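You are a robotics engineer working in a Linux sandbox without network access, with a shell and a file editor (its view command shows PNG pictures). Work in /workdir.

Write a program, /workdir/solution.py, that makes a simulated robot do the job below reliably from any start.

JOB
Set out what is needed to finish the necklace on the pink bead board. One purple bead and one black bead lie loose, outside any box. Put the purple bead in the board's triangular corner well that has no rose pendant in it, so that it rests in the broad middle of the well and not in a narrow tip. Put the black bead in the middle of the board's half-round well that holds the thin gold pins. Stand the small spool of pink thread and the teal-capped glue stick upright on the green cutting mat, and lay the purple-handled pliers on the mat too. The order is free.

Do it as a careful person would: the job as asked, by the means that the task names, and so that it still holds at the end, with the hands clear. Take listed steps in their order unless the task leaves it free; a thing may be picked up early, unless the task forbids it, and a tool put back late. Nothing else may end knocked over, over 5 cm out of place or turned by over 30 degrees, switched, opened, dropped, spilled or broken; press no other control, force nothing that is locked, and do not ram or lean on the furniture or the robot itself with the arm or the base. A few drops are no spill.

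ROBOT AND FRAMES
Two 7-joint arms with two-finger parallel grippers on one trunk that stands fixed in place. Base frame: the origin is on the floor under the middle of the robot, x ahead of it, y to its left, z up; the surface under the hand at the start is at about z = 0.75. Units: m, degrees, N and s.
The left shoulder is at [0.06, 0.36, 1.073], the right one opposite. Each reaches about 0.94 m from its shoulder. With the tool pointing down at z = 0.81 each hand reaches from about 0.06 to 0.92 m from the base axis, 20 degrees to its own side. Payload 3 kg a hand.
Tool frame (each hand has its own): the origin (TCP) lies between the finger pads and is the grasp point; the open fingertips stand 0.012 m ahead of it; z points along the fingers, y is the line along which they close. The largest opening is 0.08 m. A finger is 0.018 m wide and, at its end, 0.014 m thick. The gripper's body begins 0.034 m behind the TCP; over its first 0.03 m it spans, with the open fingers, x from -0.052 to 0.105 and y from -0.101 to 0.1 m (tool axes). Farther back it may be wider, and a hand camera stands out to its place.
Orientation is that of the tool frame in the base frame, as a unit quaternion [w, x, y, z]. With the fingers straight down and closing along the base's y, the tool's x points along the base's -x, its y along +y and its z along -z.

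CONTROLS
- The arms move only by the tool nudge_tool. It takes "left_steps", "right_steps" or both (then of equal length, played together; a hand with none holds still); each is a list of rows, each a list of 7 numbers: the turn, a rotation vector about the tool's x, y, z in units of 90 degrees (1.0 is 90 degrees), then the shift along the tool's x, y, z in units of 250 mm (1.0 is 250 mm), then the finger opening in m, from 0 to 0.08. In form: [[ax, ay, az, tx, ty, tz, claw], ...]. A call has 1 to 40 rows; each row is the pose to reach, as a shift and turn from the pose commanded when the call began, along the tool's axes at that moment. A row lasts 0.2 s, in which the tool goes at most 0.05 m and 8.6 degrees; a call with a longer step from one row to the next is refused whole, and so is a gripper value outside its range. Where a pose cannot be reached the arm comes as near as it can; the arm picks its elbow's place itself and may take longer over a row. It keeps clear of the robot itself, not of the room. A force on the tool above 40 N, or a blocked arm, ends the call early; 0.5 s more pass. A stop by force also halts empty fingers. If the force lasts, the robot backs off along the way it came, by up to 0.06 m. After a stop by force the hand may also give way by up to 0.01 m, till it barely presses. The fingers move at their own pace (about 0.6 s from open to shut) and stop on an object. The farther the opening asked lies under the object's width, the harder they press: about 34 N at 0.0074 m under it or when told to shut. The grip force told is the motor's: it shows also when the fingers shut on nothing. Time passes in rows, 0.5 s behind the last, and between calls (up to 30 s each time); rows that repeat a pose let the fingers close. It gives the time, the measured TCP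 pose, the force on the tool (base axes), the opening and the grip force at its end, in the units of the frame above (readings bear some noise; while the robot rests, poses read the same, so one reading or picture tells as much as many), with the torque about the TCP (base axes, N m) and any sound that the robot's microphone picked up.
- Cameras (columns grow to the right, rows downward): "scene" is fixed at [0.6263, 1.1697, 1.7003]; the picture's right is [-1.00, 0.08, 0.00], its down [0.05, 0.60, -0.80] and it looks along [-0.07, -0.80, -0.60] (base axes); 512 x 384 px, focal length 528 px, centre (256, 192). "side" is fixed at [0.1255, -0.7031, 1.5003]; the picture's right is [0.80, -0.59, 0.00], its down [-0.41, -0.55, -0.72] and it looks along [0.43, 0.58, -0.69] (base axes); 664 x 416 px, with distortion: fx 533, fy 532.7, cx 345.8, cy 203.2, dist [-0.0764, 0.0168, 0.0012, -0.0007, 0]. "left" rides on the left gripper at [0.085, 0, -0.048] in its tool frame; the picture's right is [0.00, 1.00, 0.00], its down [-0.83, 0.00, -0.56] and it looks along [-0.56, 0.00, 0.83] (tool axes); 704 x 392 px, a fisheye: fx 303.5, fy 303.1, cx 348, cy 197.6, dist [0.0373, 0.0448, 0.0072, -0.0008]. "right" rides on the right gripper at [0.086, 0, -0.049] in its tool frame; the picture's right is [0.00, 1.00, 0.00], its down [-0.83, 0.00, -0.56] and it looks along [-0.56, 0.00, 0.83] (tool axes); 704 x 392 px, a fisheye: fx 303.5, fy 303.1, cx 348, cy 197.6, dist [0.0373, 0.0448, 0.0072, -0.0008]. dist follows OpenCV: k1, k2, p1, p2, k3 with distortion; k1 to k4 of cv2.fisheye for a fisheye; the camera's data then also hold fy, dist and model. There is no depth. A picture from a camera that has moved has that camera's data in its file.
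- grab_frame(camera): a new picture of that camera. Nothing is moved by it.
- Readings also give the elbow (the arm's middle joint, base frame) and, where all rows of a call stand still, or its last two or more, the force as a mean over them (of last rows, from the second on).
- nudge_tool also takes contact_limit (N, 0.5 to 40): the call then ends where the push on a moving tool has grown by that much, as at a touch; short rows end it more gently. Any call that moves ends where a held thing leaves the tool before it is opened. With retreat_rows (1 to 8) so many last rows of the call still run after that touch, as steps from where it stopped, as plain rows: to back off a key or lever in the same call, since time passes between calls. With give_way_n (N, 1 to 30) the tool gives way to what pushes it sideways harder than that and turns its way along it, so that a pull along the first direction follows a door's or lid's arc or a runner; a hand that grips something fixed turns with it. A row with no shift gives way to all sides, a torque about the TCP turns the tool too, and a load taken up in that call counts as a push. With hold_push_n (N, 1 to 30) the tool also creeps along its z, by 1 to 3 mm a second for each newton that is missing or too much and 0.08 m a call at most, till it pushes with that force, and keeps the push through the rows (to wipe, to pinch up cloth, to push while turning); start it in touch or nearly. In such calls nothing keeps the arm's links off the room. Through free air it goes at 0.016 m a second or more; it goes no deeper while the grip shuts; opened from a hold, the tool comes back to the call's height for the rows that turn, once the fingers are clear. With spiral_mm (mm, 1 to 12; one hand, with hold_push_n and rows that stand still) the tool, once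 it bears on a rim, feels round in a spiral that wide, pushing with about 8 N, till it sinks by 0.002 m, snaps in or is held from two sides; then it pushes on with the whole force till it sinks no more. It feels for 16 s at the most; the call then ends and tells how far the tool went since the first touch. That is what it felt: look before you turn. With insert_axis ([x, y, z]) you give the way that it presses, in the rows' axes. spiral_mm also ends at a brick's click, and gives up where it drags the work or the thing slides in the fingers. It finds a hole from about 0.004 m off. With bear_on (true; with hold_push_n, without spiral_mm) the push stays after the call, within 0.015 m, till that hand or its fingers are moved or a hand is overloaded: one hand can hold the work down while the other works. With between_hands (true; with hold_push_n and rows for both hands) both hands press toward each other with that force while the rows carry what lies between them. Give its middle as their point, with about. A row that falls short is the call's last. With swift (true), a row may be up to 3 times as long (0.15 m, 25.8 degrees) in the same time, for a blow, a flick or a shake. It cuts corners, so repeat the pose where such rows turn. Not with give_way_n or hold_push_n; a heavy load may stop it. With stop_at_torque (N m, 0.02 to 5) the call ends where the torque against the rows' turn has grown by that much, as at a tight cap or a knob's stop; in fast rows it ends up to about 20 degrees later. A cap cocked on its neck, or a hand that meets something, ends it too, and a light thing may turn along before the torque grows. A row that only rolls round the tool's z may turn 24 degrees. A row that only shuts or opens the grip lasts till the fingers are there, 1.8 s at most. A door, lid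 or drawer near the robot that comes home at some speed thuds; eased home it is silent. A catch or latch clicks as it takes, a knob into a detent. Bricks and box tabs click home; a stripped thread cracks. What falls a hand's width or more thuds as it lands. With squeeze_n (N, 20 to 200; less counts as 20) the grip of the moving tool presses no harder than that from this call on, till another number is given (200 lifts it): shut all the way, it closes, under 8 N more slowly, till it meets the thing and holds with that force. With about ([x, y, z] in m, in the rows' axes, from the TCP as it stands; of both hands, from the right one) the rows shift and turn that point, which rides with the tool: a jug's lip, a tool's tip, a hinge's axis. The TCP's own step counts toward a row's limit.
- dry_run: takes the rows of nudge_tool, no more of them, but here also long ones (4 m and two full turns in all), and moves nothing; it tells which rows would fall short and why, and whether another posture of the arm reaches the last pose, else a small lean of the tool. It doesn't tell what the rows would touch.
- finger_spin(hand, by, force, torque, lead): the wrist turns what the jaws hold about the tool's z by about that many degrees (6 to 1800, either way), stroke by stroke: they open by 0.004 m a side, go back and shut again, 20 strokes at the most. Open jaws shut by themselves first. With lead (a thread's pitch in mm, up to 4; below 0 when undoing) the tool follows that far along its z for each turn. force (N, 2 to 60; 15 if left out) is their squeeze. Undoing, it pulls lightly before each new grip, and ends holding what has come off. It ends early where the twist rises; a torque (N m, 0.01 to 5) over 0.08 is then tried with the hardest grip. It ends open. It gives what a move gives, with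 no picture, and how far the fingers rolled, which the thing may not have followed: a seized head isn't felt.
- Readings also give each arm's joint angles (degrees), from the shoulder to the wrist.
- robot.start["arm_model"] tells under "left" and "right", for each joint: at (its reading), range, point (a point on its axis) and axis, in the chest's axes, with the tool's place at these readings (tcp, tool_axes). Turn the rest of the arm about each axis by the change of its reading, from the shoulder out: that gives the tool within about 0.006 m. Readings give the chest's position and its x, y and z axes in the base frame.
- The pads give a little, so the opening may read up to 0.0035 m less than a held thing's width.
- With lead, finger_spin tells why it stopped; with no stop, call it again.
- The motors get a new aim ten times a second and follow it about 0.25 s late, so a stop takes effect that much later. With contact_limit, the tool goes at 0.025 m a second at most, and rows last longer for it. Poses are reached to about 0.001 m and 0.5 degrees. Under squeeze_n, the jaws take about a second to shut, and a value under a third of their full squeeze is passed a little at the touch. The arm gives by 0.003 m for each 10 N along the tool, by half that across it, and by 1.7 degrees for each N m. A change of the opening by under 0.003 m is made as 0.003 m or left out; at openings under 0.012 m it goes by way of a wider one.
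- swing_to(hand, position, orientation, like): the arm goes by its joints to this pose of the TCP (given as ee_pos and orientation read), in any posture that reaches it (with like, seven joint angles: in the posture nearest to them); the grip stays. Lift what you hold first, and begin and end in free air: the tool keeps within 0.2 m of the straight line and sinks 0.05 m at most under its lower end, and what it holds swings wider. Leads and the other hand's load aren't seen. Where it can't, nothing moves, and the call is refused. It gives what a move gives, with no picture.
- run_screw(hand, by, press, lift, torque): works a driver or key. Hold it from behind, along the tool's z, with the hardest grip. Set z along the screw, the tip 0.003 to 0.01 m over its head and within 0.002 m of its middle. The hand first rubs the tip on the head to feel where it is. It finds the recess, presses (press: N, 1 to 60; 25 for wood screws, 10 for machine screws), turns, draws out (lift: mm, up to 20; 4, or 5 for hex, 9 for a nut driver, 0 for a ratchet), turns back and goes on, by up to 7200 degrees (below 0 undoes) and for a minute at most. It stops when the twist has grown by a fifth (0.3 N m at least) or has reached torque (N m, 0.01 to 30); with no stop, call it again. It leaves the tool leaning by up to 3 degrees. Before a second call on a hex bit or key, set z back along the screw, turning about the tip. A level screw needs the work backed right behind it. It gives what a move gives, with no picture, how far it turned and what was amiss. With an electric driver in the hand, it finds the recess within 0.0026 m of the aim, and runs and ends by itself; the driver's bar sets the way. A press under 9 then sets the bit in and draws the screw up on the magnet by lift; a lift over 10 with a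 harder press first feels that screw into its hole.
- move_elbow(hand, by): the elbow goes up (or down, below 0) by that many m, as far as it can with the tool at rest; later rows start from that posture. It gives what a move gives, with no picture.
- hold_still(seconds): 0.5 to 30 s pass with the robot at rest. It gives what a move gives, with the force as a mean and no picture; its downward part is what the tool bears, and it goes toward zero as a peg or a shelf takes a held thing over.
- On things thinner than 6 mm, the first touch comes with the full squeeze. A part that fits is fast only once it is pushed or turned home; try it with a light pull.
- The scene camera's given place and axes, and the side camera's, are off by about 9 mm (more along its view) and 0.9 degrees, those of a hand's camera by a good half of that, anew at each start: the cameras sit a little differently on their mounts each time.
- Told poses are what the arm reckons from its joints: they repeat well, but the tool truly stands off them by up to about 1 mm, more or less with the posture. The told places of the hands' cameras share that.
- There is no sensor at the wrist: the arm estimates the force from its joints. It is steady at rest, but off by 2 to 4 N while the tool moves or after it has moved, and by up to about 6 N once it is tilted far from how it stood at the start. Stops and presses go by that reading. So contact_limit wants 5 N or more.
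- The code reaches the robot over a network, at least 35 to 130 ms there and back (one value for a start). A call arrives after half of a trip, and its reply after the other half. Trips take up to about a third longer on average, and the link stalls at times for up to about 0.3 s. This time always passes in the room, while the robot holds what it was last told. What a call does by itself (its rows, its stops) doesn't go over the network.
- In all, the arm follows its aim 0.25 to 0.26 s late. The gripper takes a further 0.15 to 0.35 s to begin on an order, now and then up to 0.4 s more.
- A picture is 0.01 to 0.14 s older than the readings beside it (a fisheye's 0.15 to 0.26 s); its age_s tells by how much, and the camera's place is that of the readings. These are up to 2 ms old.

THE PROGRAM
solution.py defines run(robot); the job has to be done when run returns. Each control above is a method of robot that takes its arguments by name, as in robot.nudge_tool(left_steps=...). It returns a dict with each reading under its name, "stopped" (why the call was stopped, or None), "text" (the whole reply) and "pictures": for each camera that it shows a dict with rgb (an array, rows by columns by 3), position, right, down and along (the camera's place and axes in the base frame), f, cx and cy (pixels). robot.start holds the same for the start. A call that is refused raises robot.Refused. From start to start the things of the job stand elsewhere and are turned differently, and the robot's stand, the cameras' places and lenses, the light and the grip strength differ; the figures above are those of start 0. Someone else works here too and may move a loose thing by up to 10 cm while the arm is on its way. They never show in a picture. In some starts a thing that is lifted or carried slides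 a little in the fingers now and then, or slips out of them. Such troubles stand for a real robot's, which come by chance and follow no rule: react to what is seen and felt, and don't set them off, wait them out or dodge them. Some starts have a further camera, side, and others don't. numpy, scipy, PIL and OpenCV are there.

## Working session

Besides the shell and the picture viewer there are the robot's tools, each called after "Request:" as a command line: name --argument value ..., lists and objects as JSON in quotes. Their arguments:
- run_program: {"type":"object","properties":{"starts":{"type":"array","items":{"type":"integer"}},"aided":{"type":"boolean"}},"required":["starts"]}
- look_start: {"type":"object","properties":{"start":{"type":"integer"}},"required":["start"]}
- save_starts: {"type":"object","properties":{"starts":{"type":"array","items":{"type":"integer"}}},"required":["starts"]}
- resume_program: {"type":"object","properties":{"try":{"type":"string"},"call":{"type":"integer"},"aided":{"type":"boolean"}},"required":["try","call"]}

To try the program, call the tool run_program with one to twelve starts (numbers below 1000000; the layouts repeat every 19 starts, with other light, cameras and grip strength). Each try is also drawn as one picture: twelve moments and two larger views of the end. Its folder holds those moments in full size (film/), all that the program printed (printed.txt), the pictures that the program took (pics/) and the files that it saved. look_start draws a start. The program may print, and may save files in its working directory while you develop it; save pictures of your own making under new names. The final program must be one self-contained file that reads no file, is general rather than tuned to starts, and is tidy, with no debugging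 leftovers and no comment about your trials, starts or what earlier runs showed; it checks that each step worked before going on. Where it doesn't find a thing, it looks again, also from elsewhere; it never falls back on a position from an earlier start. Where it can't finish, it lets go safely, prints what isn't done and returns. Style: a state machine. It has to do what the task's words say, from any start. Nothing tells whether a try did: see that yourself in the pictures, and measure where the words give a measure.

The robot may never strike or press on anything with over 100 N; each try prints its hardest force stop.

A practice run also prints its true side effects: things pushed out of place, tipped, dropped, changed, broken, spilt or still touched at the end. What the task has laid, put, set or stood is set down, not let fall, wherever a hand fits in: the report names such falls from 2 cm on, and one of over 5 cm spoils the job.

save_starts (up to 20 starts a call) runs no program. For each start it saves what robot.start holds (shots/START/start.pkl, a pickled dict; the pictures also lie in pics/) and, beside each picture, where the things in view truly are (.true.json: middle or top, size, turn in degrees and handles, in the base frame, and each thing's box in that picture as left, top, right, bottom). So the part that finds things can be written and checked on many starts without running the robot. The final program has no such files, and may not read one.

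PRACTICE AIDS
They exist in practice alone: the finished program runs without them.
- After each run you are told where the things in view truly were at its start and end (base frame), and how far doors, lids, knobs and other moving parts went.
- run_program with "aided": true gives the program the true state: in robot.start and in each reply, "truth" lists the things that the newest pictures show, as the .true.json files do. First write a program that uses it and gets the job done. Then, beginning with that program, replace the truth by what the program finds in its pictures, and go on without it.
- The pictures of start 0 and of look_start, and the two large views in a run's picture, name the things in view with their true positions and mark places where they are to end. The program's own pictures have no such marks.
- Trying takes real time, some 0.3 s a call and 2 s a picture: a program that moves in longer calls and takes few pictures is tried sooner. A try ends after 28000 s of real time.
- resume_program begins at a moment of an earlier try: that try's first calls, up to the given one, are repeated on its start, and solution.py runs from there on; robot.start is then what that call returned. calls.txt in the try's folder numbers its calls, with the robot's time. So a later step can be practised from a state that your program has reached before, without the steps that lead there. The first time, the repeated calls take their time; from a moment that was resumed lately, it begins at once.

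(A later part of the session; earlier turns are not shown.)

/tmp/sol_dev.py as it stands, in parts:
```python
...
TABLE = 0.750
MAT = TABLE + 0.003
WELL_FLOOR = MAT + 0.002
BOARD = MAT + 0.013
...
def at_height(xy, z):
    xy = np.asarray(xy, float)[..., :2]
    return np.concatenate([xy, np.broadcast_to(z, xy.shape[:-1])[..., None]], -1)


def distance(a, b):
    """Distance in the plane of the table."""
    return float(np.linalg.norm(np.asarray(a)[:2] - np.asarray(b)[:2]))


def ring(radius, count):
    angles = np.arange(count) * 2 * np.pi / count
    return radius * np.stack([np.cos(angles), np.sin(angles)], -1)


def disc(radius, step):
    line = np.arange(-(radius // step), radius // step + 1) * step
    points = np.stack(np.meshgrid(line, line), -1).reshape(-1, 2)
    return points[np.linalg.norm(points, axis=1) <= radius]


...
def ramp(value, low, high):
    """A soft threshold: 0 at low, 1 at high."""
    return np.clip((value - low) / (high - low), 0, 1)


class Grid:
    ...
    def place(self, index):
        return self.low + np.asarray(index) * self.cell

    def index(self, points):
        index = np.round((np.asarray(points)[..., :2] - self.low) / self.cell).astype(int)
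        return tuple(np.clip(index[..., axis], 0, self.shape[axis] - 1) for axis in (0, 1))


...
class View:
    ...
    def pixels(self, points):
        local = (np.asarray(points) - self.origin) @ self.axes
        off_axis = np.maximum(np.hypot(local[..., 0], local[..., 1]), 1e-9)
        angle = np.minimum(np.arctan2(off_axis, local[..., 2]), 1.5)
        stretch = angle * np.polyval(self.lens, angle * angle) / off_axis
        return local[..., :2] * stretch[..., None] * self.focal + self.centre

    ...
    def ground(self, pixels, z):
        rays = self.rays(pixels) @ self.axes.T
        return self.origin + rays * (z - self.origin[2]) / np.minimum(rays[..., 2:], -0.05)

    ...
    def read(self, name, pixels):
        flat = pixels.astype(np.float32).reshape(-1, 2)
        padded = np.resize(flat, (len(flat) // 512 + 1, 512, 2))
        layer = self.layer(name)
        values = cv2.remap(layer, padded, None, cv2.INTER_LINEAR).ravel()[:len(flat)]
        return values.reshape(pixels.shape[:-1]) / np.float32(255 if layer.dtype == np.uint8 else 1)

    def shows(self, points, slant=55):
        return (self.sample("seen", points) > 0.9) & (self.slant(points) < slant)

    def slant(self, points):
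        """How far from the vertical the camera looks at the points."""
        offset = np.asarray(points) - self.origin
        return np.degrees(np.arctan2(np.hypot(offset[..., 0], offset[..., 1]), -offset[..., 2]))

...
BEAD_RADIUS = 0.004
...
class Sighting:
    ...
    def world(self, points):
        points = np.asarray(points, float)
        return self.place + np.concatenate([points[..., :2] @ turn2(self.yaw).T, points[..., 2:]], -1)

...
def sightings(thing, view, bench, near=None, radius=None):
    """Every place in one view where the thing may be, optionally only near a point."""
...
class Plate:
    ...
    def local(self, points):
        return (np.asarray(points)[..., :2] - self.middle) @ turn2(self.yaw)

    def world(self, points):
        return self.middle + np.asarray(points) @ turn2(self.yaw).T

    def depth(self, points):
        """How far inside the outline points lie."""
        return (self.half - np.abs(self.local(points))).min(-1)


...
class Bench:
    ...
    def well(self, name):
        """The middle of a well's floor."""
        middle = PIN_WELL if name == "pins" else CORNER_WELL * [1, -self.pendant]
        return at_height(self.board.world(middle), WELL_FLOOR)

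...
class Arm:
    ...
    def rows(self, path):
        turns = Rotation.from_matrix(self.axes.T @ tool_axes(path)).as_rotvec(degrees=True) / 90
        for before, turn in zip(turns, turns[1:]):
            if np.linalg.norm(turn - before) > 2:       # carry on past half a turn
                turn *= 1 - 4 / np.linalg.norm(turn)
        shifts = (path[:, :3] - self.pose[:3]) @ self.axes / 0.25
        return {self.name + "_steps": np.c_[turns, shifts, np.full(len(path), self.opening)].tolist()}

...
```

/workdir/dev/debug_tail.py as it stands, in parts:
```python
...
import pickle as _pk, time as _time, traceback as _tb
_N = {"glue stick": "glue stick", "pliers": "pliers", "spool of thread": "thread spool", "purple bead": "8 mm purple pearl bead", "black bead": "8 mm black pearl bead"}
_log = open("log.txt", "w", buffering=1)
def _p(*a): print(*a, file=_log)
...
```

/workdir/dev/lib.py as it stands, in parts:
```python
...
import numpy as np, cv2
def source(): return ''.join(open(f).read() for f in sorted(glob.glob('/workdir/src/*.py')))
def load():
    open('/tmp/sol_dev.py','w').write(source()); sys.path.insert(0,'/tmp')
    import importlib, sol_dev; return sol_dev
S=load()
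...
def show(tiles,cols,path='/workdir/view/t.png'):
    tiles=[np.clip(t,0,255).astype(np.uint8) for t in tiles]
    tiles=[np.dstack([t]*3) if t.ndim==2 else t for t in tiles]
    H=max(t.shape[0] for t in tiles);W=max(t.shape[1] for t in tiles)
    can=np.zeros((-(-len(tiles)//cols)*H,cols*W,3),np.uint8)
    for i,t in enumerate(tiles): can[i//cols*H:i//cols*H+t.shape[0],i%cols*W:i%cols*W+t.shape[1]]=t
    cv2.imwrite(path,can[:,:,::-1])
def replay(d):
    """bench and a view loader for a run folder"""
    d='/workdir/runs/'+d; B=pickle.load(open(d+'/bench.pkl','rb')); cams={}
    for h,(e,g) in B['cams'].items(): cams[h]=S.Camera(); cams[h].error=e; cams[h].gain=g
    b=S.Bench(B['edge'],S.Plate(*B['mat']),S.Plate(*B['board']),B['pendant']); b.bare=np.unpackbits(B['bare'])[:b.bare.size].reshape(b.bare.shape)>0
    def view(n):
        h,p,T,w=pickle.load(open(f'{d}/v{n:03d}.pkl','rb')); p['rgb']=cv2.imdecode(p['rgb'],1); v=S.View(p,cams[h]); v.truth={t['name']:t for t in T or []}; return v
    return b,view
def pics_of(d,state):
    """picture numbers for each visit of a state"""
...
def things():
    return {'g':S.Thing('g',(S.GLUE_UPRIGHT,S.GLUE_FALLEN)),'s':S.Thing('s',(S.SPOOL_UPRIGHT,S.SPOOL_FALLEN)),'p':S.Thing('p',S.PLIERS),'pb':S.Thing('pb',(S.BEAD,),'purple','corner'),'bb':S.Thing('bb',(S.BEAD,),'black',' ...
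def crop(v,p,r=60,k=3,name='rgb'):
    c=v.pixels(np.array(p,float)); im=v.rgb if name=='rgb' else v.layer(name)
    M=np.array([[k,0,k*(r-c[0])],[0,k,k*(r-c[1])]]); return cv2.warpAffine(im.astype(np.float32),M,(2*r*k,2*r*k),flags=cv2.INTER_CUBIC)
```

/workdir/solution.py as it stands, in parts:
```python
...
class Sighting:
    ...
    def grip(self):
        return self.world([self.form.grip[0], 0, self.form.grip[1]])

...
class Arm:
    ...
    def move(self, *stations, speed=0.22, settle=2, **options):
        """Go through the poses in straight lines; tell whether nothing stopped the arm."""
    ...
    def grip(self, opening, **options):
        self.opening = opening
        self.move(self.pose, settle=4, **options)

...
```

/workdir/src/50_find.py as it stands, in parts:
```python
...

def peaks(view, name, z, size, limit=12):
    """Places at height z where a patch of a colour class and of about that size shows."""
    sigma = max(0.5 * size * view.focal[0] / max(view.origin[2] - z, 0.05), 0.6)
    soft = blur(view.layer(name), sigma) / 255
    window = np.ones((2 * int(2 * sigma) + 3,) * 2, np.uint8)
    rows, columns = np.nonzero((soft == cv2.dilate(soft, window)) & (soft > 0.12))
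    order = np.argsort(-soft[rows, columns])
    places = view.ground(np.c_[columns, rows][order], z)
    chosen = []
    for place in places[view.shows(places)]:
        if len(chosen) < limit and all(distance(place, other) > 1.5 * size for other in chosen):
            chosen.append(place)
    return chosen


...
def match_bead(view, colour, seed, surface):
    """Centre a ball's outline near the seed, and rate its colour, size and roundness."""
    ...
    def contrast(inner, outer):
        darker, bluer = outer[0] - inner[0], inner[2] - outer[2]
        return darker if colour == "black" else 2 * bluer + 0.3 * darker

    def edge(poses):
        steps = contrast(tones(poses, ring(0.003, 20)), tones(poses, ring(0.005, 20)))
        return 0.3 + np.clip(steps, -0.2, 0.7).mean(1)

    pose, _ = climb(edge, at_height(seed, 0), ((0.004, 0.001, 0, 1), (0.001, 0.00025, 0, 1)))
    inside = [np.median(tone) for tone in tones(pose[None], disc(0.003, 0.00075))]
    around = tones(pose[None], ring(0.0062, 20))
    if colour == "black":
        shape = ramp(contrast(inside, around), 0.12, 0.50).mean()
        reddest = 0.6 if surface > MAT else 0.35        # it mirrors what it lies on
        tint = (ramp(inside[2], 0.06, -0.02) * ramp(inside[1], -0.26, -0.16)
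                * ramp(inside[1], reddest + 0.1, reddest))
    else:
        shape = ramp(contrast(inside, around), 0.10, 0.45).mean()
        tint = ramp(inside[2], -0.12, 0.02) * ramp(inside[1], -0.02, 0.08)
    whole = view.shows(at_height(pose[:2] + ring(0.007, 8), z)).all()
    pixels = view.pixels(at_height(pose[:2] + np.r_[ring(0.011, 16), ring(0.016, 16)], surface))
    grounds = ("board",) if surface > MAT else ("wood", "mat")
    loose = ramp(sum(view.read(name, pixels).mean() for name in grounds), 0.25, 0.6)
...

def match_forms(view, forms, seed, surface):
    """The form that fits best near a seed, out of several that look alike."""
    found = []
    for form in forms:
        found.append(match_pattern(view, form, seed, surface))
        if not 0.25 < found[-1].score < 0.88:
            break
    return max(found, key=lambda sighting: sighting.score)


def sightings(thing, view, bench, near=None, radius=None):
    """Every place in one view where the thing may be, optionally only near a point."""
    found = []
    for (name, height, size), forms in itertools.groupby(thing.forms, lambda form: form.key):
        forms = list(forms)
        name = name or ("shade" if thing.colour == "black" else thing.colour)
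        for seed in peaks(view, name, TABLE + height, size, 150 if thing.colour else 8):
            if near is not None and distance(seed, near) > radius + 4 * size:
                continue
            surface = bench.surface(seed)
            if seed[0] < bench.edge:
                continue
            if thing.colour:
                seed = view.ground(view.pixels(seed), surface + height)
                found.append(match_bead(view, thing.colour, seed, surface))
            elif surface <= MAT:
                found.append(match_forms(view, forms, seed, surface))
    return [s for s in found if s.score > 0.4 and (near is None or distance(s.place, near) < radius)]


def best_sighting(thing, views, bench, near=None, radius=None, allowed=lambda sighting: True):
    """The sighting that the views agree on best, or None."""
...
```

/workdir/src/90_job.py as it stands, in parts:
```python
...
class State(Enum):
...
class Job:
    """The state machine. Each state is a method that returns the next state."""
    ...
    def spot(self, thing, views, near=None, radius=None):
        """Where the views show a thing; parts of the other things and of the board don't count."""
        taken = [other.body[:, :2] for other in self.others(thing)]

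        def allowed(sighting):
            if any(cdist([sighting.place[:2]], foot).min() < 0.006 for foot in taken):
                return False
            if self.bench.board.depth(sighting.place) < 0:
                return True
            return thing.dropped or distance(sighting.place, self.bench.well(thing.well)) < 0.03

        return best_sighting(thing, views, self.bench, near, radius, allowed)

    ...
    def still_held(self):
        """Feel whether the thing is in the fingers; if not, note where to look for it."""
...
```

```bash
cd /workdir/dev; sed -n 292,345p ../runs/011_start15/log.txt | cut -c1-200; python - <<'E'
from lib import *
b,view=replay('011_start15')
ns=pics_of('011_start15','CHECK black')[0]
T=things()['bb']
tiles=[]
for n in ns:
    v=view(n); 
    p=v.truth.get('8 mm black pearl bead',{}).get('centre',b.well('pins'))
    print(n,p,[(s.place.round(4),round(s.score,2)) for s in S.sightings(T,v,b,b.well('pins'),0.03)], v.slant(np.array(p)), v.origin)
    tiles.append(crop(v,p,50,3))
show(tiles,4)
E
```

```text
   #142 t=270.6 l n=4 [0.4419, -0.0584, 0.7644] w 0.0214 F [0.7, 1.7, 2.1] guard  
   #143 t=273.4 l n=11 [0.4419, -0.0584, 0.7623] w 0.0214 F [0.7, 1.2, 1.9] guard stopped in row 11 (left hand): the force on the tool changed by as much as was asked; the commanded pose now lies on t
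   #144 t=276.0 l n=5 [0.4419, -0.0582, 0.7622] w 0.0061 F [0.6, 1.2, 1.9]   
  -> LIFT cpu 0.0
LIFT black bead
      truth 8 mm black pearl bead [0.441, -0.059, 0.766] yaw 77.0 tilt 0
   #145 t=277.4 l n=4 [0.4423, -0.0587, 0.7741] w 0.0061 F [-0.7, 0.1, 0.4]   
      inhand black bead [0.7, -1.1, 8.1] tilt 0
  -> CARRY cpu 0.0
CARRY black bead
      truth 8 mm black pearl bead [0.627, 0.015, 0.767] yaw 100.0 tilt 7
   #146 t=281.4 l n=17 [0.6271, 0.0156, 0.7762] w 0.0061 F [-0.5, -1.3, 2.8]   
      inhand black bead [1.0, -0.6, 9.1] tilt 7
      truth 8 mm black pearl bead [0.813, 0.088, 0.785] yaw 121.0 tilt 14
   #147 t=285.7 l n=19 [0.8119, 0.0893, 0.794] w 0.0061 F [-0.4, 0.0, 1.3]   
      inhand black bead [1.1, -1.3, 9.0] tilt 14
  -> SET_DOWN cpu 0.0
SET_DOWN black bead
      truth 8 mm black pearl bead [0.813, 0.088, 0.769] yaw 121.0 tilt 14
   #148 t=286.9 l n=1 [0.8119, 0.0891, 0.7784] w 0.0061 F [-1.2, -0.2, 2.2] guard  
      inhand black bead [1.2, -1.1, 9.4] tilt 14
      truth 8 mm black pearl bead [0.814, 0.088, 0.764] yaw 121.0 tilt 14
   #149 t=288.3 l n=4 [0.8124, 0.0889, 0.7735] w 0.0061 F [-1.9, -0.3, 2.3] guard  
      inhand black bead [0.8, -0.9, 9.6] tilt 14
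      truth 8 mm black pearl bead [0.813, 0.088, 0.762] yaw 121.0 tilt 14
   #150 t=289.7 l n=4 [0.8122, 0.0891, 0.7714] w 0.0061 F [-1.6, 0.2, 3.3] guard  
      inhand black bead [1.5, -1.1, 9.3] tilt 14
      truth 8 mm black pearl bead [0.824, 0.085, 0.759] yaw 124.0 tilt 23
   #151 t=291.4 l n=5 [0.8123, 0.0891, 0.7713] w 0.0154 F [-1.6, 0.2, 3.3]   
      inhand black bead [-8.3, -4.0, 14.8] tilt 23
  -> CHECK cpu 0.0
CHECK black bead
   #152 t=293.4 l n=7 [0.8128, 0.0896, 0.9196] w 0.0154 F [1.3, 1.1, 1.8]   
   #153 t=295.2 l n=6 [0.7389, 0.0776, 0.946] w 0.08 F [0.4, 0.2, 1.9]   
   #154 picture 40 left
   #155 t=298.2 l n=12 [0.7645, 0.15, 0.9454] w 0.08 F [0.4, 0.4, 2.7]   
   #156 picture 41 left
  spot black bead 2 views: None 
   #157 t=301.4 l n=10 [0.8244, 0.2165, 0.957] w 0.08 F [0.7, 0.1, 2.6]   
   #158 picture 42 left
   #159 t=307.1 l n=25 [0.7417, -0.0119, 0.9606] w 0.08 F [1.8, 0.6, 3.0]   
   #160 picture 43 left
  spot black bead 4 views: (0, [0.8237, 0.0861, 0.755], 0.0, 1.0) err [-0.3, 1.1]
  -> CHOOSE cpu 1.6
CHOOSE black bead
  -> REVIEW cpu 0.0
REVIEW black bead
   #161 t=310.8 l n=10 [0.7486, 0.0719, 0.9454] w 0.08 F [1.5, 0.6, 2.8]   
   #162 picture 44 left
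   #163 t=313.8 l n=12 [0.7751, 0.144, 0.9446] w 0.08 F [0.1, 0.2, 2.7]   
   #164 picture 45 left
  spot black bead 2 views: (0, [0.8236, 0.0862, 0.755], 0.0, 1.0) err [-0.4, 1.2]
   #165 t=316.3 l n=6 [0.7011, 0.0779, 0.9463] w 0.08 F [-0.2, -0.2, 0.6]   
   #166 picture 46 left
40 [0.824, 0.085, 0.759] [(array([0.8173, 0.0847, 0.766 ]), 0.88)] 36.33747709652329 [0.65480918 0.05879704 0.99175201]
41 [0.824, 0.085, 0.759] [(array([0.8243, 0.0857, 0.755 ]), 0.95), (array([0.8264, 0.1145, 0.766 ]), 0.49)] 36.9058581222009 [0.70625926 0.21268852 0.99028036]
42 [0.824, 0.085, 0.759] [(array([0.8237, 0.0861, 0.755 ]), 1.0)] 43.867507840861286 [0.82786492 0.30670333 0.98968054]
43 [0.824, 0.085, 0.759] [(array([0.8254, 0.0877, 0.755 ]), 0.77)] 42.861292301055585 [ 0.69181011 -0.08898083  0.99445587]
```

View /workdir/view/t.png

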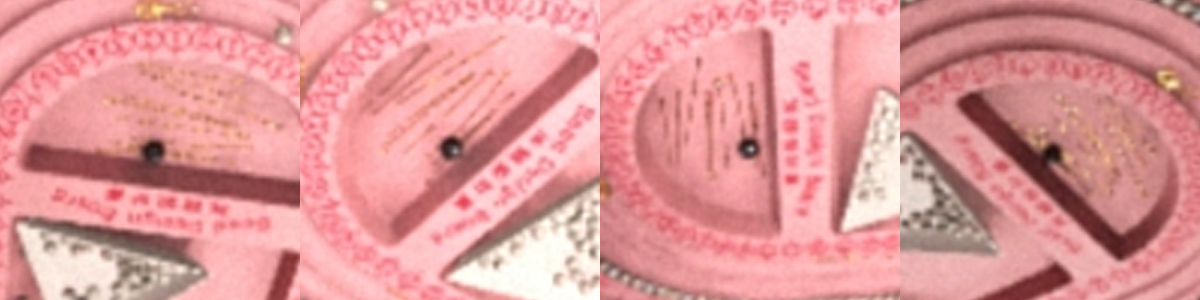

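```bash
cd /workdir/dev; python - <<'E'
import json,glob,re
T=json.load(open(sorted(glob.glob('/workdir/shots/0/pics/*scene.true.json'))[0]))
for t in (T if isinstance(T,list) else T.get('things',T)):
    print({k:v for k,v in t.items() if k not in('box',)})
E
for d in ../runs/01[01]_start*; do echo $d $(grep -A1 "^PLAN black" $d/log.txt | head -0) $(awk '/^PLAN black/{f=1} f&&/plan /{print $2,$10,$11,$12,$13,$14; f=0}' $d/log.txt) $(grep -o "bla [^;]*" $d/printed.txt) "|" $(awk '/^PLAN purple/{f=1} f&&/plan /{print $2,$10,$11,$12,$13,$14; f=0}' $d/log.txt) $(grep -o "pur [^;]*" $d/printed.txt); done
```

```text
{'name': '8 mm purple pearl bead', 'centre': [0.353, -0.181, 0.754], 'size': [0.008, 0.008, 0.008], 'yaw': -4.0, 'tilt': 0, 'foot_top_z': [0.75, 0.758]}
{'name': 'bead board corner well', 'top': [0.644, -0.042, 0.755], 'size': [0.022, 0.022], 'yaw': -90.0}
{'name': 'bead board pin well', 'top': [0.713, 0.042, 0.755], 'size': [0.06, 0.03], 'yaw': -90.0}
{'name': 'thread spool', 'centre': [0.296, 0.18, 0.771], 'size': [0.028, 0.028, 0.043], 'yaw': 97.0, 'tilt': 0, 'foot_top_z': [0.75, 0.793]}
{'name': 'cutting mat', 'centre': [0.768, 0.05, 0.751], 'size': [0.62, 0.45, 0.003], 'yaw': -90.0, 'tilt': 0, 'foot_top_z': [0.75, 0.753]}
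{'name': 'glue stick', 'centre': [0.46, 0.25, 0.79], 'size': [0.025, 0.024, 0.081], 'yaw': -90.0, 'tilt': 0, 'foot_top_z': [0.75, 0.831]}
{'name': 'pliers', 'centre': [0.37, -0.068, 0.758], 'size': [0.173, 0.04, 0.016], 'yaw': 119.0, 'tilt': 1, 'foot_top_z': [0.748, 0.767], 'handles': [[0.383, -0.106, 0.757]]}
{'name': 'glue stick cap', 'centre': [0.46, 0.25, 0.831], 'size': [0.025, 0.025, 0.033], 'yaw': -90.0, 'tilt': 0, 'foot_top_z': [0.814, 0.847]}
{'name': 'bead organiser lid', 'centre': [0.81, -0.217, 0.777], 'handles': [[0.81, -0.167, 0.772]], 'moves': 'turns', 'axis': [1.0, 0.01, 0.0], 'pivot': [0.811, -0.27, 0.775], 'now': -0.0, 'shut_open': [0.0, 110.0]}
{'name': '10 mm pink pearl bead', 'centre': [0.792, -0.188, 0.759], 'size': [0.01, 0.01, 0.01], 'yaw': -43.0, 'tilt': 88, 'foot_top_z': [0.752, 0.767]}
{'name': 'bead organiser box', 'centre': [0.81, -0.218, 0.764], 'size': [0.1, 0.175, 0.022], 'yaw': -89.0, 'tilt': 0, 'foot_top_z': [0.753, 0.775]}
{'name': 'beading line spool', 'centre': [0.721, 0.266, 0.773], 'size': [0.049, 0.049, 0.04], 'yaw': -90.0, 'tilt': 0, 'foot_top_z': [0.753, 0.793]}
{'name': 'rose pendant', 'centre': [0.63, 0.115, 0.769], 'size': [0.044, 0.047, 0.007], 'yaw': -90.0, 'tilt': 0, 'foot_top_z': [0.766, 0.773]}
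{'name': 'ruler', 'centre': [0.7, -0.48, 0.751], 'size': [0.312, 0.034, 0.003], 'yaw': 2.0, 'tilt': 0, 'foot_top_z': [0.75, 0.753]}
{'name': '4 mm silver ring lid', 'centre': [0.769, 0.223, 0.767], 'handles': [[0.771, 0.234, 0.765]], 'moves': 'turns', 'axis': [1.0, 0.01, 0.0], 'pivot': [0.768, 0.211, 0.767], 'now': -0.0, 'shut_open': [0.0, 105.0]}
{'name': '4 mm gold ring lid', 'centre': [0.769, 0.191, 0.767], 'handles': [[0.772, 0.18, 0.765]], 'moves': 'turns', 'axis': [-1.0, -0.01, 0.0], 'pivot': [0.768, 0.203, 0.767], 'now': -0.0, 'shut_open': [0.0, 105.0]}
../runs/010_start10 |
../runs/010_start11 left [0.7616, 0.0416, 0.771, 0.0, 7.0] bla [-2.0, 0.0, 4.0] | left [0.6935, -0.042, 0.7795, 30.0, 0.0] pur [1.0, 0.0, 4.0]
../runs/010_start12 |
../runs/010_start13 right [0.7121, -0.0081, 0.77, 0.0, 0.0] bla [-2.0, 0.0, 4.0] | right [0.6437, -0.092, 0.7795, 30.0, 0.0] pur [0.0, 3.0, 4.0]
../runs/010_start15 |
../runs/010_start16 left [0.7613, 0.0923, 0.77, -15.0, 0.0] bla [-7.0, 5.0, 4.0] | left [0.6937, 0.007, 0.7795, 30.0, 0.0] pur [-1.0, 0.0, 4.0]
../runs/010_start17 right [0.759, 0.0415, 0.7723, 15.0, 14.0] bla [2.0, -2.0, 4.0] | right [0.6927, -0.041, 0.7795, 30.0, 0.0] pur [0.0, 1.0, 4.0]
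../runs/010_start18 right [0.7112, 0.0933, 0.7724, 180.0, -21.0] right [0.7112, 0.0933, 0.7724, 180.0, -21.0] bla [-2.0, 1.0, 4.0] | left [0.6434, 0.0078, 0.7795, 30.0, 0.0] pur [0.0, 0.0, 4.0]
../runs/010_start3 right [0.762, 0.0421, 0.7723, 15.0, 14.0] bla [-1.0, 3.0, 4.0] | right [0.6941, -0.0438, 0.7795, 45.0, 0.0] pur [-1.0, -2.0, 4.0]
../runs/010_start4 left [0.8123, 0.091, 0.7718, -15.0, 14.0] bla [-2.0, -2.0, 4.0] | right [0.7421, 0.0065, 0.7805, 30.0, 7.0] pur [-1.0, 1.0, 4.0]
../runs/010_start8 |
../runs/010_start9 left [0.8115, 0.0424, 0.7718, 0.0, 14.0] bla [-5.0, 1.0, 4.0] | right [0.7444, -0.0435, 0.7795, 30.0, 0.0] pur [1.0, 1.0, 4.0]
../runs/011_start10 left [0.763, 0.0928, 0.77, -15.0, 0.0] bla [-2.0, -4.0, 4.0] | left [0.6939, 0.0075, 0.7795, 30.0, 0.0] pur [0.0, -1.0, 4.0]
../runs/011_start12 right [0.7611, 0.0412, 0.7723, 15.0, 14.0] bla [-1.0, 2.0, 5.0] | left [0.693, -0.0434, 0.7795, 30.0, 0.0] pur [-1.0, 0.0, 4.0]
../runs/011_start15 left [0.8115, 0.0906, 0.7718, 0.0, 14.0] bla [11.0, -7.0, 4.0] | right [0.7427, 0.0067, 0.7805, 30.0, 7.0] pur [-2.0, 5.0, 4.0]
../runs/011_start21 right [0.7132, 0.0415, 0.771, 15.0, 7.0] bla [1.0, 5.0, 4.0] | right [0.6451, -0.0425, 0.7795, 45.0, 0.0] pur [0.0, 0.0, 4.0]
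../runs/011_start22 right [0.7636, 0.0418, 0.7718, 0.0, 14.0] bla [-7.0, 0.0, 4.0] | right [0.6936, -0.0428, 0.7795, 30.0, 0.0] pur [0.0, -1.0, 4.0]
../runs/011_start37 right [0.7098, 0.0901, 0.7723, 15.0, 14.0] bla [-3.0, -4.0, 4.0] | left [0.6434, 0.006, 0.7795, 30.0, 0.0] pur [-1.0, -1.0, 4.0]
../runs/011_start8 right [0.7583, 0.0925, 0.7724, 180.0, -21.0] bla [-2.0, -1.0, 4.0] | left [0.6927, 0.0069, 0.7795, 30.0, 0.0] pur [0.0, -2.0, 4.0]
```

```bash
cd /workdir/dev; cat t_fp.py; python - <<'E'
from lib import *
import glob,os
T=things()['bb']; tiles=[]; rows=[]
for d in sorted(glob.glob('/workdir/runs/01[01]_start*')):
    d=os.path.basename(d)
    try: b,view=replay(d); ns=pics_of(d,'CHECK black')[-1]
    except Exception as e: continue
    for n in ns[:2]:
        v=view(n); p=np.array(v.truth.get('8 mm black pearl bead',{}).get('centre',b.well('pins')))
        for s in S.sightings(T,v,b,b.board.middle,0.2):
            if b.board.depth(s.place)<0 or s.score<.6: continue
            c=s.world([0,0,.004]); px=v.pixels(c+S.at_height(S.disc(.0025,.00075),0)); ar=v.pixels(c+S.at_height(S.ring(.0065,20),0))
            lv=np.median(v.read('level',px)); la=np.median(v.read('level',ar))
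            true=S.distance(s.place,p)<.009
            rows.append((true,s.score,np.log((la+4)/(lv+4)),np.median(v.read('red',px)),lv,*b.board.local(s.place)))
            if not true and s.score>.8 and len(tiles)<24: tiles.append(crop(v,c,20,4))
R=np.array(rows); np.set_printoptions(precision=2,suppress=True,linewidth=150)
for t in (1,0):
    r=R[R[:,0]==t]; print(t,len(r)); print(np.percentile(r[:,1:5],[0,5,50,95,100],axis=0))
show(tiles,8)
E
```

```text
from lib import *
class B:
    def surface(s,p): return S.WELL_FLOOR if s.board.depth(p)>0 else S.MAT if s.mat.depth(p)>0 else S.TABLE
tiles=[];low=[]
for s in range(1,13):
    V,cams,T=survey(s); m=np.array(T['cutting mat']['centre'][:2])
    b=B(); b.mat=S.Plate(m,90,np.array([.31,.225])); b.board=S.Plate(m+[-.002,-.0075],0,S.BOARD_HALF)
    for col in('black','purple'):
        th=S.Thing('x',(S.BEAD,),col); c=T[f'8 mm {col} pearl bead']['centre']
        for n,v in V.items():
            al=S.sightings(th,v,b)
            tr=max([0]+[a.score for a in al if S.distance(a.place,c)<.005])
            if v.shows(np.array(c)) and tr<.85: low.append((s,n,col,round(tr,2),int(v.slant(np.array(c)))))
            for a in al:
                if S.distance(a.place,c)>.005 and a.score>.5 and b.board.depth(a.place)<0:
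                    u=v.pixels(a.place+[0,0,.004]); t=cv2.getRectSubPix(v.rgb,(48,48),tuple(map(float,u))); t=cv2.resize(t,None,fx=2,fy=2)
                    cv2.putText(t,'%s%d %.2f'%(col[0],s,a.score),(0,10),0,.4,(255,255,0)); cv2.putText(t,'%d,%d'%tuple((a.place[:2]-m)*1000),(0,92),0,.4,(255,255,0)); tiles.append((a.score,t))
print(low,len(tiles)); tiles.sort(key=lambda t:-t[0]); show([t for _,t in tiles[:42]],14)
1 30
[[ 0.88  0.7   0.27 42.21]
 [ 0.97  0.81  0.28 43.8 ]
 [ 1.    0.99  0.36 60.36]
 [ 1.    1.18  0.46 75.14]
 [ 1.    1.2   0.53 75.99]]
0 134
[[  0.6    0.15   0.3   48.48]
 [  0.61   0.33   0.41  63.32]
 [  0.68   0.48   0.56  92.79]
 [  0.8    0.73   0.61 120.58]
 [  0.9    1.06   0.64 140.54]]
```

View /workdir/view/t.png

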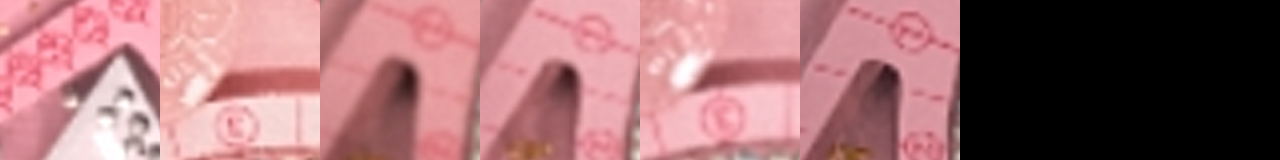

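```bash
cd /workdir; python - <<'E'
import re
p='src/50_find.py'; s=open(p).read()
s=s.replace('''        shape = ramp(contrast(inside, around), 0.12, 0.50).mean()
        reddest = 0.6 if surface > MAT else 0.35        # it mirrors what it lies on
''','''        # On the bright board it stands out more, and it mirrors the pink.
        stands_out, reddest = (0.85, 0.6) if surface > MAT else (0.5, 0.35)
        shape = ramp(contrast(inside, around), stands_out / 4, stands_out).mean()
''')
s=s.replace('''def match_forms(view''','''def match_resting_bead(view, colour, seed, bench):
    """Match a bead near a seed, and again if it turns out to rest on another surface."""
    found = None
    for _ in range(2):
        pixel = view.pixels(seed)
        surface = bench.surface(view.ground(pixel, WELL_FLOOR + BEAD_RADIUS))
        if found and found.place[2] == surface:
            break
        found = match_bead(view, colour, view.ground(pixel, surface + BEAD_RADIUS), surface)
        seed = found.world([0, 0, BEAD_RADIUS])
    return found


def match_forms(view''')
s=s.replace('''            surface = bench.surface(seed)
            if seed[0] < bench.edge:
                continue
            if thing.colour:
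                seed = view.ground(view.pixels(seed), surface + height)
                found.append(match_bead(view, thing.colour, seed, surface))
            elif surface <= MAT:
                found.append(match_forms(view, forms, seed, surface))
''','''            if seed[0] < bench.edge:
                continue
            if thing.colour:
                found.append(match_resting_bead(view, thing.colour, seed, bench))
            elif bench.surface(seed) <= MAT:
                found.append(match_forms(view, forms, seed, bench.surface(seed)))
''')
open(p,'w').write(s)
E
cd dev; cat > t_board_fp.py <<'E'
from lib import *
import glob,os
for key,name,st in (('bb','8 mm black pearl bead','CHECK black'),('pb','8 mm purple pearl bead','CHECK purple')):
    T=things()[key]; tr=[]; fp=[]; both=[]
    for d in sorted(glob.glob('/workdir/runs/01[01]_start*')):
        d=os.path.basename(d)
        try: b,view=replay(d); ns=pics_of(d,st)[-1]
        except Exception as e: continue
        V=[view(n) for n in ns]; p=np.array(([v.truth[name]['centre'] for v in V if name in v.truth]+[b.well(T.well)])[0])
        for v in V:
            al=[s for s in S.sightings(T,v,b,b.board.middle,0.2) if b.board.depth(s.place)>0]
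            tr.append(max([0]+[s.score for s in al if S.distance(s.place,p)<.006])); fp.append(max([0]+[s.score for s in al if S.distance(s.place,p)>.009]))
        s=S.best_sighting(T,V[:2],b,b.board.middle,.2,lambda s:S.distance(s.place,p)>.009 and b.board.depth(s.place)>0)
        both.append(s and (round(s.score,2),b.board.local(s.place).round(3).tolist()))
    print(key,'true',np.sort(tr).round(2)[:8],'fp',np.sort(fp).round(2)[-8:]); print(both)
E
python t_board_fp.py
```

```text
bb true [0.69 0.69 0.72 0.73 0.84 0.9  0.92 0.93] fp [0.57 0.58 0.58 0.61 0.61 0.7  0.7  0.71]
[None, None, None, None, None, (0.61, [0.128, -0.113]), None, None, None, None, None, None, (0.61, [0.127, -0.115]), None, (0.58, [-0.088, 0.095])]
pb true [1. 1. 1. 1. 1. 1. 1. 1.] fp [0.   0.   0.   0.   0.   0.   0.   0.47]
[None, None, None, None, None, None, None, None, None, None, None, None, None, None, None]
```

```bash
cd /workdir; python - <<'E'
p='src/50_find.py'; s=open(p).read()
s=s.replace("(0.85, 0.6) if surface","(0.75, 0.6) if surface")
s=s.replace("def peaks(view, name, z, size, limit=12):","def peaks(view, name, z, size):")
s=s.replace('''    chosen = []
    for place in places[view.shows(places)]:
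        if len(chosen) < limit and all(distance(place, other) > 1.5 * size for other in chosen):
            chosen.append(place)
    return chosen
''','''    places, chosen = places[view.shows(places)], []
    while len(places) and len(chosen) < 200:
        chosen.append(places[0])
        places = places[np.linalg.norm(places - places[0], axis=1) > 1.5 * size]
    return chosen
''')
a=s.index("        for seed in peaks(view, name, TABLE"); b=s.index("    return [s for s in found if s.score")
s=s[:a]+'''        seeds = [seed for seed in peaks(view, name, TABLE + height, size)
                 if seed[0] > bench.edge and (near is None or distance(seed, near) < radius + 4 * size)]
        if thing.colour:
            found += [match_resting_bead(view, thing.colour, seed, bench) for seed in seeds]
            continue
        found += [match_forms(view, forms, seed, bench.surface(seed))
                  for seed in [seed for seed in seeds if bench.surface(seed) <= MAT][:8]]
        if thing.dropped:
            found += [match_forms(view, forms, seed, BOARD)
                      for seed in [seed for seed in seeds if bench.surface(seed) > MAT][:4]]
'''+s[b:]
open(p,'w').write(s)
p='src/90_job.py'; s=open(p).read()
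s=s.replace('''            return thing.dropped or distance(sighting.place, self.bench.well(thing.well)) < 0.03
''','''            if thing.well and distance(sighting.place, self.bench.well(thing.well)) < 0.04:
                return True
            return thing.dropped and sighting.score > 0.75
''')
open(p,'w').write(s)
E
sed -n '/^def sightings/,/^def best/p' src/50_find.py; cd dev; python t_board_fp.py; cat t_find.py
```

```text
def sightings(thing, view, bench, near=None, radius=None):
    """Every place in one view where the thing may be, optionally only near a point."""
    found = []
    for (name, height, size), forms in itertools.groupby(thing.forms, lambda form: form.key):
        forms = list(forms)
        name = name or ("shade" if thing.colour == "black" else thing.colour)
        seeds = [seed for seed in peaks(view, name, TABLE + height, size)
                 if seed[0] > bench.edge and (near is None or distance(seed, near) < radius + 4 * size)]
        if thing.colour:
            found += [match_resting_bead(view, thing.colour, seed, bench) for seed in seeds]
            continue
        found += [match_forms(view, forms, seed, bench.surface(seed))
                  for seed in [seed for seed in seeds if bench.surface(seed) <= MAT][:8]]
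        if thing.dropped:
            found += [match_forms(view, forms, seed, BOARD)
                      for seed in [seed for seed in seeds if bench.surface(seed) > MAT][:4]]
    return [s for s in found if s.score > 0.4 and (near is None or distance(s.place, near) < radius)]


def best_sighting(thing, views, bench, near=None, radius=None, allowed=lambda sighting: True):
bb true [0.71 0.76 0.8  0.82 0.94 0.98 0.99 0.99] fp [0.63 0.65 0.66 0.67 0.67 0.74 0.75 0.76]
[None, None, None, (0.56, [0.124, -0.115]), (0.76, [-0.134, -0.039]), (0.67, [0.128, -0.113]), None, None, None, None, None, None, (0.66, [0.127, -0.115]), None, (0.67, [-0.088, 0.095])]
pb true [1. 1. 1. 1. 1. 1. 1. 1.] fp [0.   0.   0.   0.   0.   0.   0.   0.47]
[None, None, None, None, None, None, None, None, None, None, None, None, None, None, None]
from lib import *
import time
class B:
    def surface(s,p): return S.WELL_FLOOR if s.board.depth(p)>0 else S.MAT if s.mat.depth(p)>0 else S.TABLE
TH={'gl':(S.Thing('g',(S.GLUE_UPRIGHT,S.GLUE_FALLEN)),'glue stick'),'sp':(S.Thing('s',(S.SPOOL_UPRIGHT,S.SPOOL_FALLEN)),'thread spool'),'pl':(S.Thing('p',(S.PLIERS,)),'pliers'),
 'pb':(S.Thing('pb',(S.BEAD,),'purple'),'8 mm purple pearl bead'),'bb':(S.Thing('bb',(S.BEAD,),'black'),'8 mm black pearl bead')}
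for s in map(int,sys.argv[1:]):
    V,cams,T=survey(s); sv=[v for n,v in V.items() if n[:2] in('cl','cr')]
    t=time.time(); b=B(); b.mat=S.largest_plate(sv,'mat',S.MAT); b.board=S.find_board(sv)
    pw=np.array(T['bead board pin well']['top'][:2]); cw=np.array(T['bead board corner well']['top'][:2])
    e=lambda bd:None if bd is None else (np.round((bd.world(S.PIN_WELL)-pw)*1000,1),np.round((bd.world(S.CORNER_WELL*[1,-1])-cw)*1000,1),round(bd.yaw,1))
    print(s,'mat',np.round((b.mat.middle-T['cutting mat']['centre'][:2])*1000),np.round(b.mat.half,3),'board',*e(b.board),'| cw',e(S.fit_board([V['cw']],b.board,.01)),round(time.time()-t,1))
    print('    pend',*np.round(S.corner_signs(sv,b.board),2))
    out=''
    for k,(th,n) in TH.items():
        t=time.time(); c=np.array(T[n]['centre'][:2])
        if k=='pl': c=c+S.turn2(T[n]['yaw'])@[-.035,.007]
        r=S.best_sighting(th,sv,b,allowed=lambda s:b.board.depth(s.place)<0); t=time.time()-t
        al=sorted(S.sightings(th,V[k],b),key=lambda s:-s.score)
        f=lambda r:'NONE' if r is None else '%s%.2f(%.1f,%.1f%s)'%('' if r.form is th.forms[0] else 'LY',r.score,*(r.place[:2]-c)*1000,',%.0f'%S.wrap(r.yaw-T[n]['yaw']) if k=='pl' else '')
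        out+=f' {k}:{f(r)} '+f(al[0] if al else None)+(' 2nd %.2f'%max([0]+[a.score for a in al if S.distance(a.place,c)>.006 or a.form is not th.forms[0]]))+' %.0fs |'%t
    print('   ',out)
```

```bash
cd /workdir; python - <<'E'
p='src/90_job.py'; s=open(p).read()
a=s.index("            if self.bench.board.depth(sighting.place) < 0:"); b=s.index("        return best_sighting(thing, views")
s=s[:a]+'''            expected = near is not None and distance(sighting.place, near) < 0.03
            return expected or sighting.score > 0.85 or self.bench.board.depth(sighting.place) < 0

'''+s[b:]
s=s.replace('''"""Where the views show a thing; parts of the other things and of the board don't count."""''','''"""Where the views show a thing, apart from the others; the busy board needs a better match."""''')
open(p,'w').write(s)
E
cat >> dev/debug_tail.py <<'E'

# fault injection
_HOOK = None
if _HOOK:
    _done = set()
    _carry = Job.carry
    def _carry2(self):
        key = self.thing.name.split()[0]; h = _HOOK.get(key); c = self.course; arm = c.arm
        if h and key not in _done:
            _done.add(key); _p("  HOOK", h)
            if h[0] == "drop":
                k = max(2, int(h[1] * len(c.path))); arm.move(*c.path[1:k])
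                if len(h) > 2:
                    q = arm.pose + [0, 0, 0.012, 0, h[2]]; arm.move(q, speed=.05)
                arm.grip(0.06 if "bead" not in self.thing.name else 0.02); arm.move(arm.pose + [0, 0, 0.06 if "bead" not in self.thing.name else .01, 0, 0]); arm.grip(0)
                self.still_held(); return State.CHOOSE
            if h[0] == "offset":
                c.put[:2] += h[1:3]; c.path[-1, :2] += h[1:3]; c.put[2] += h[3]
        return _carry(self)
    Job.carry = _carry2
E
cat > dev/build.py <<'E'
import glob,sys
s=''.join(open(f).read() for f in sorted(glob.glob('/workdir/src/*.py')))
if 'final' not in sys.argv:
    t=open('/workdir/dev/debug_tail.py').read()
    if len(sys.argv)>1: t=t.replace('_HOOK = None','_HOOK = '+sys.argv[1])
    s+=t
compile(s,'solution.py','exec'); open('/workdir/solution.py','w').write(s); print(len(s.splitlines()),'lines')
E
cd dev; python build.py '{"spool":("drop",0.5,50),"purple":("drop",0.9),"black":("offset",-0.017,0.0,0.003)}'
```

```text
1615 lines
```

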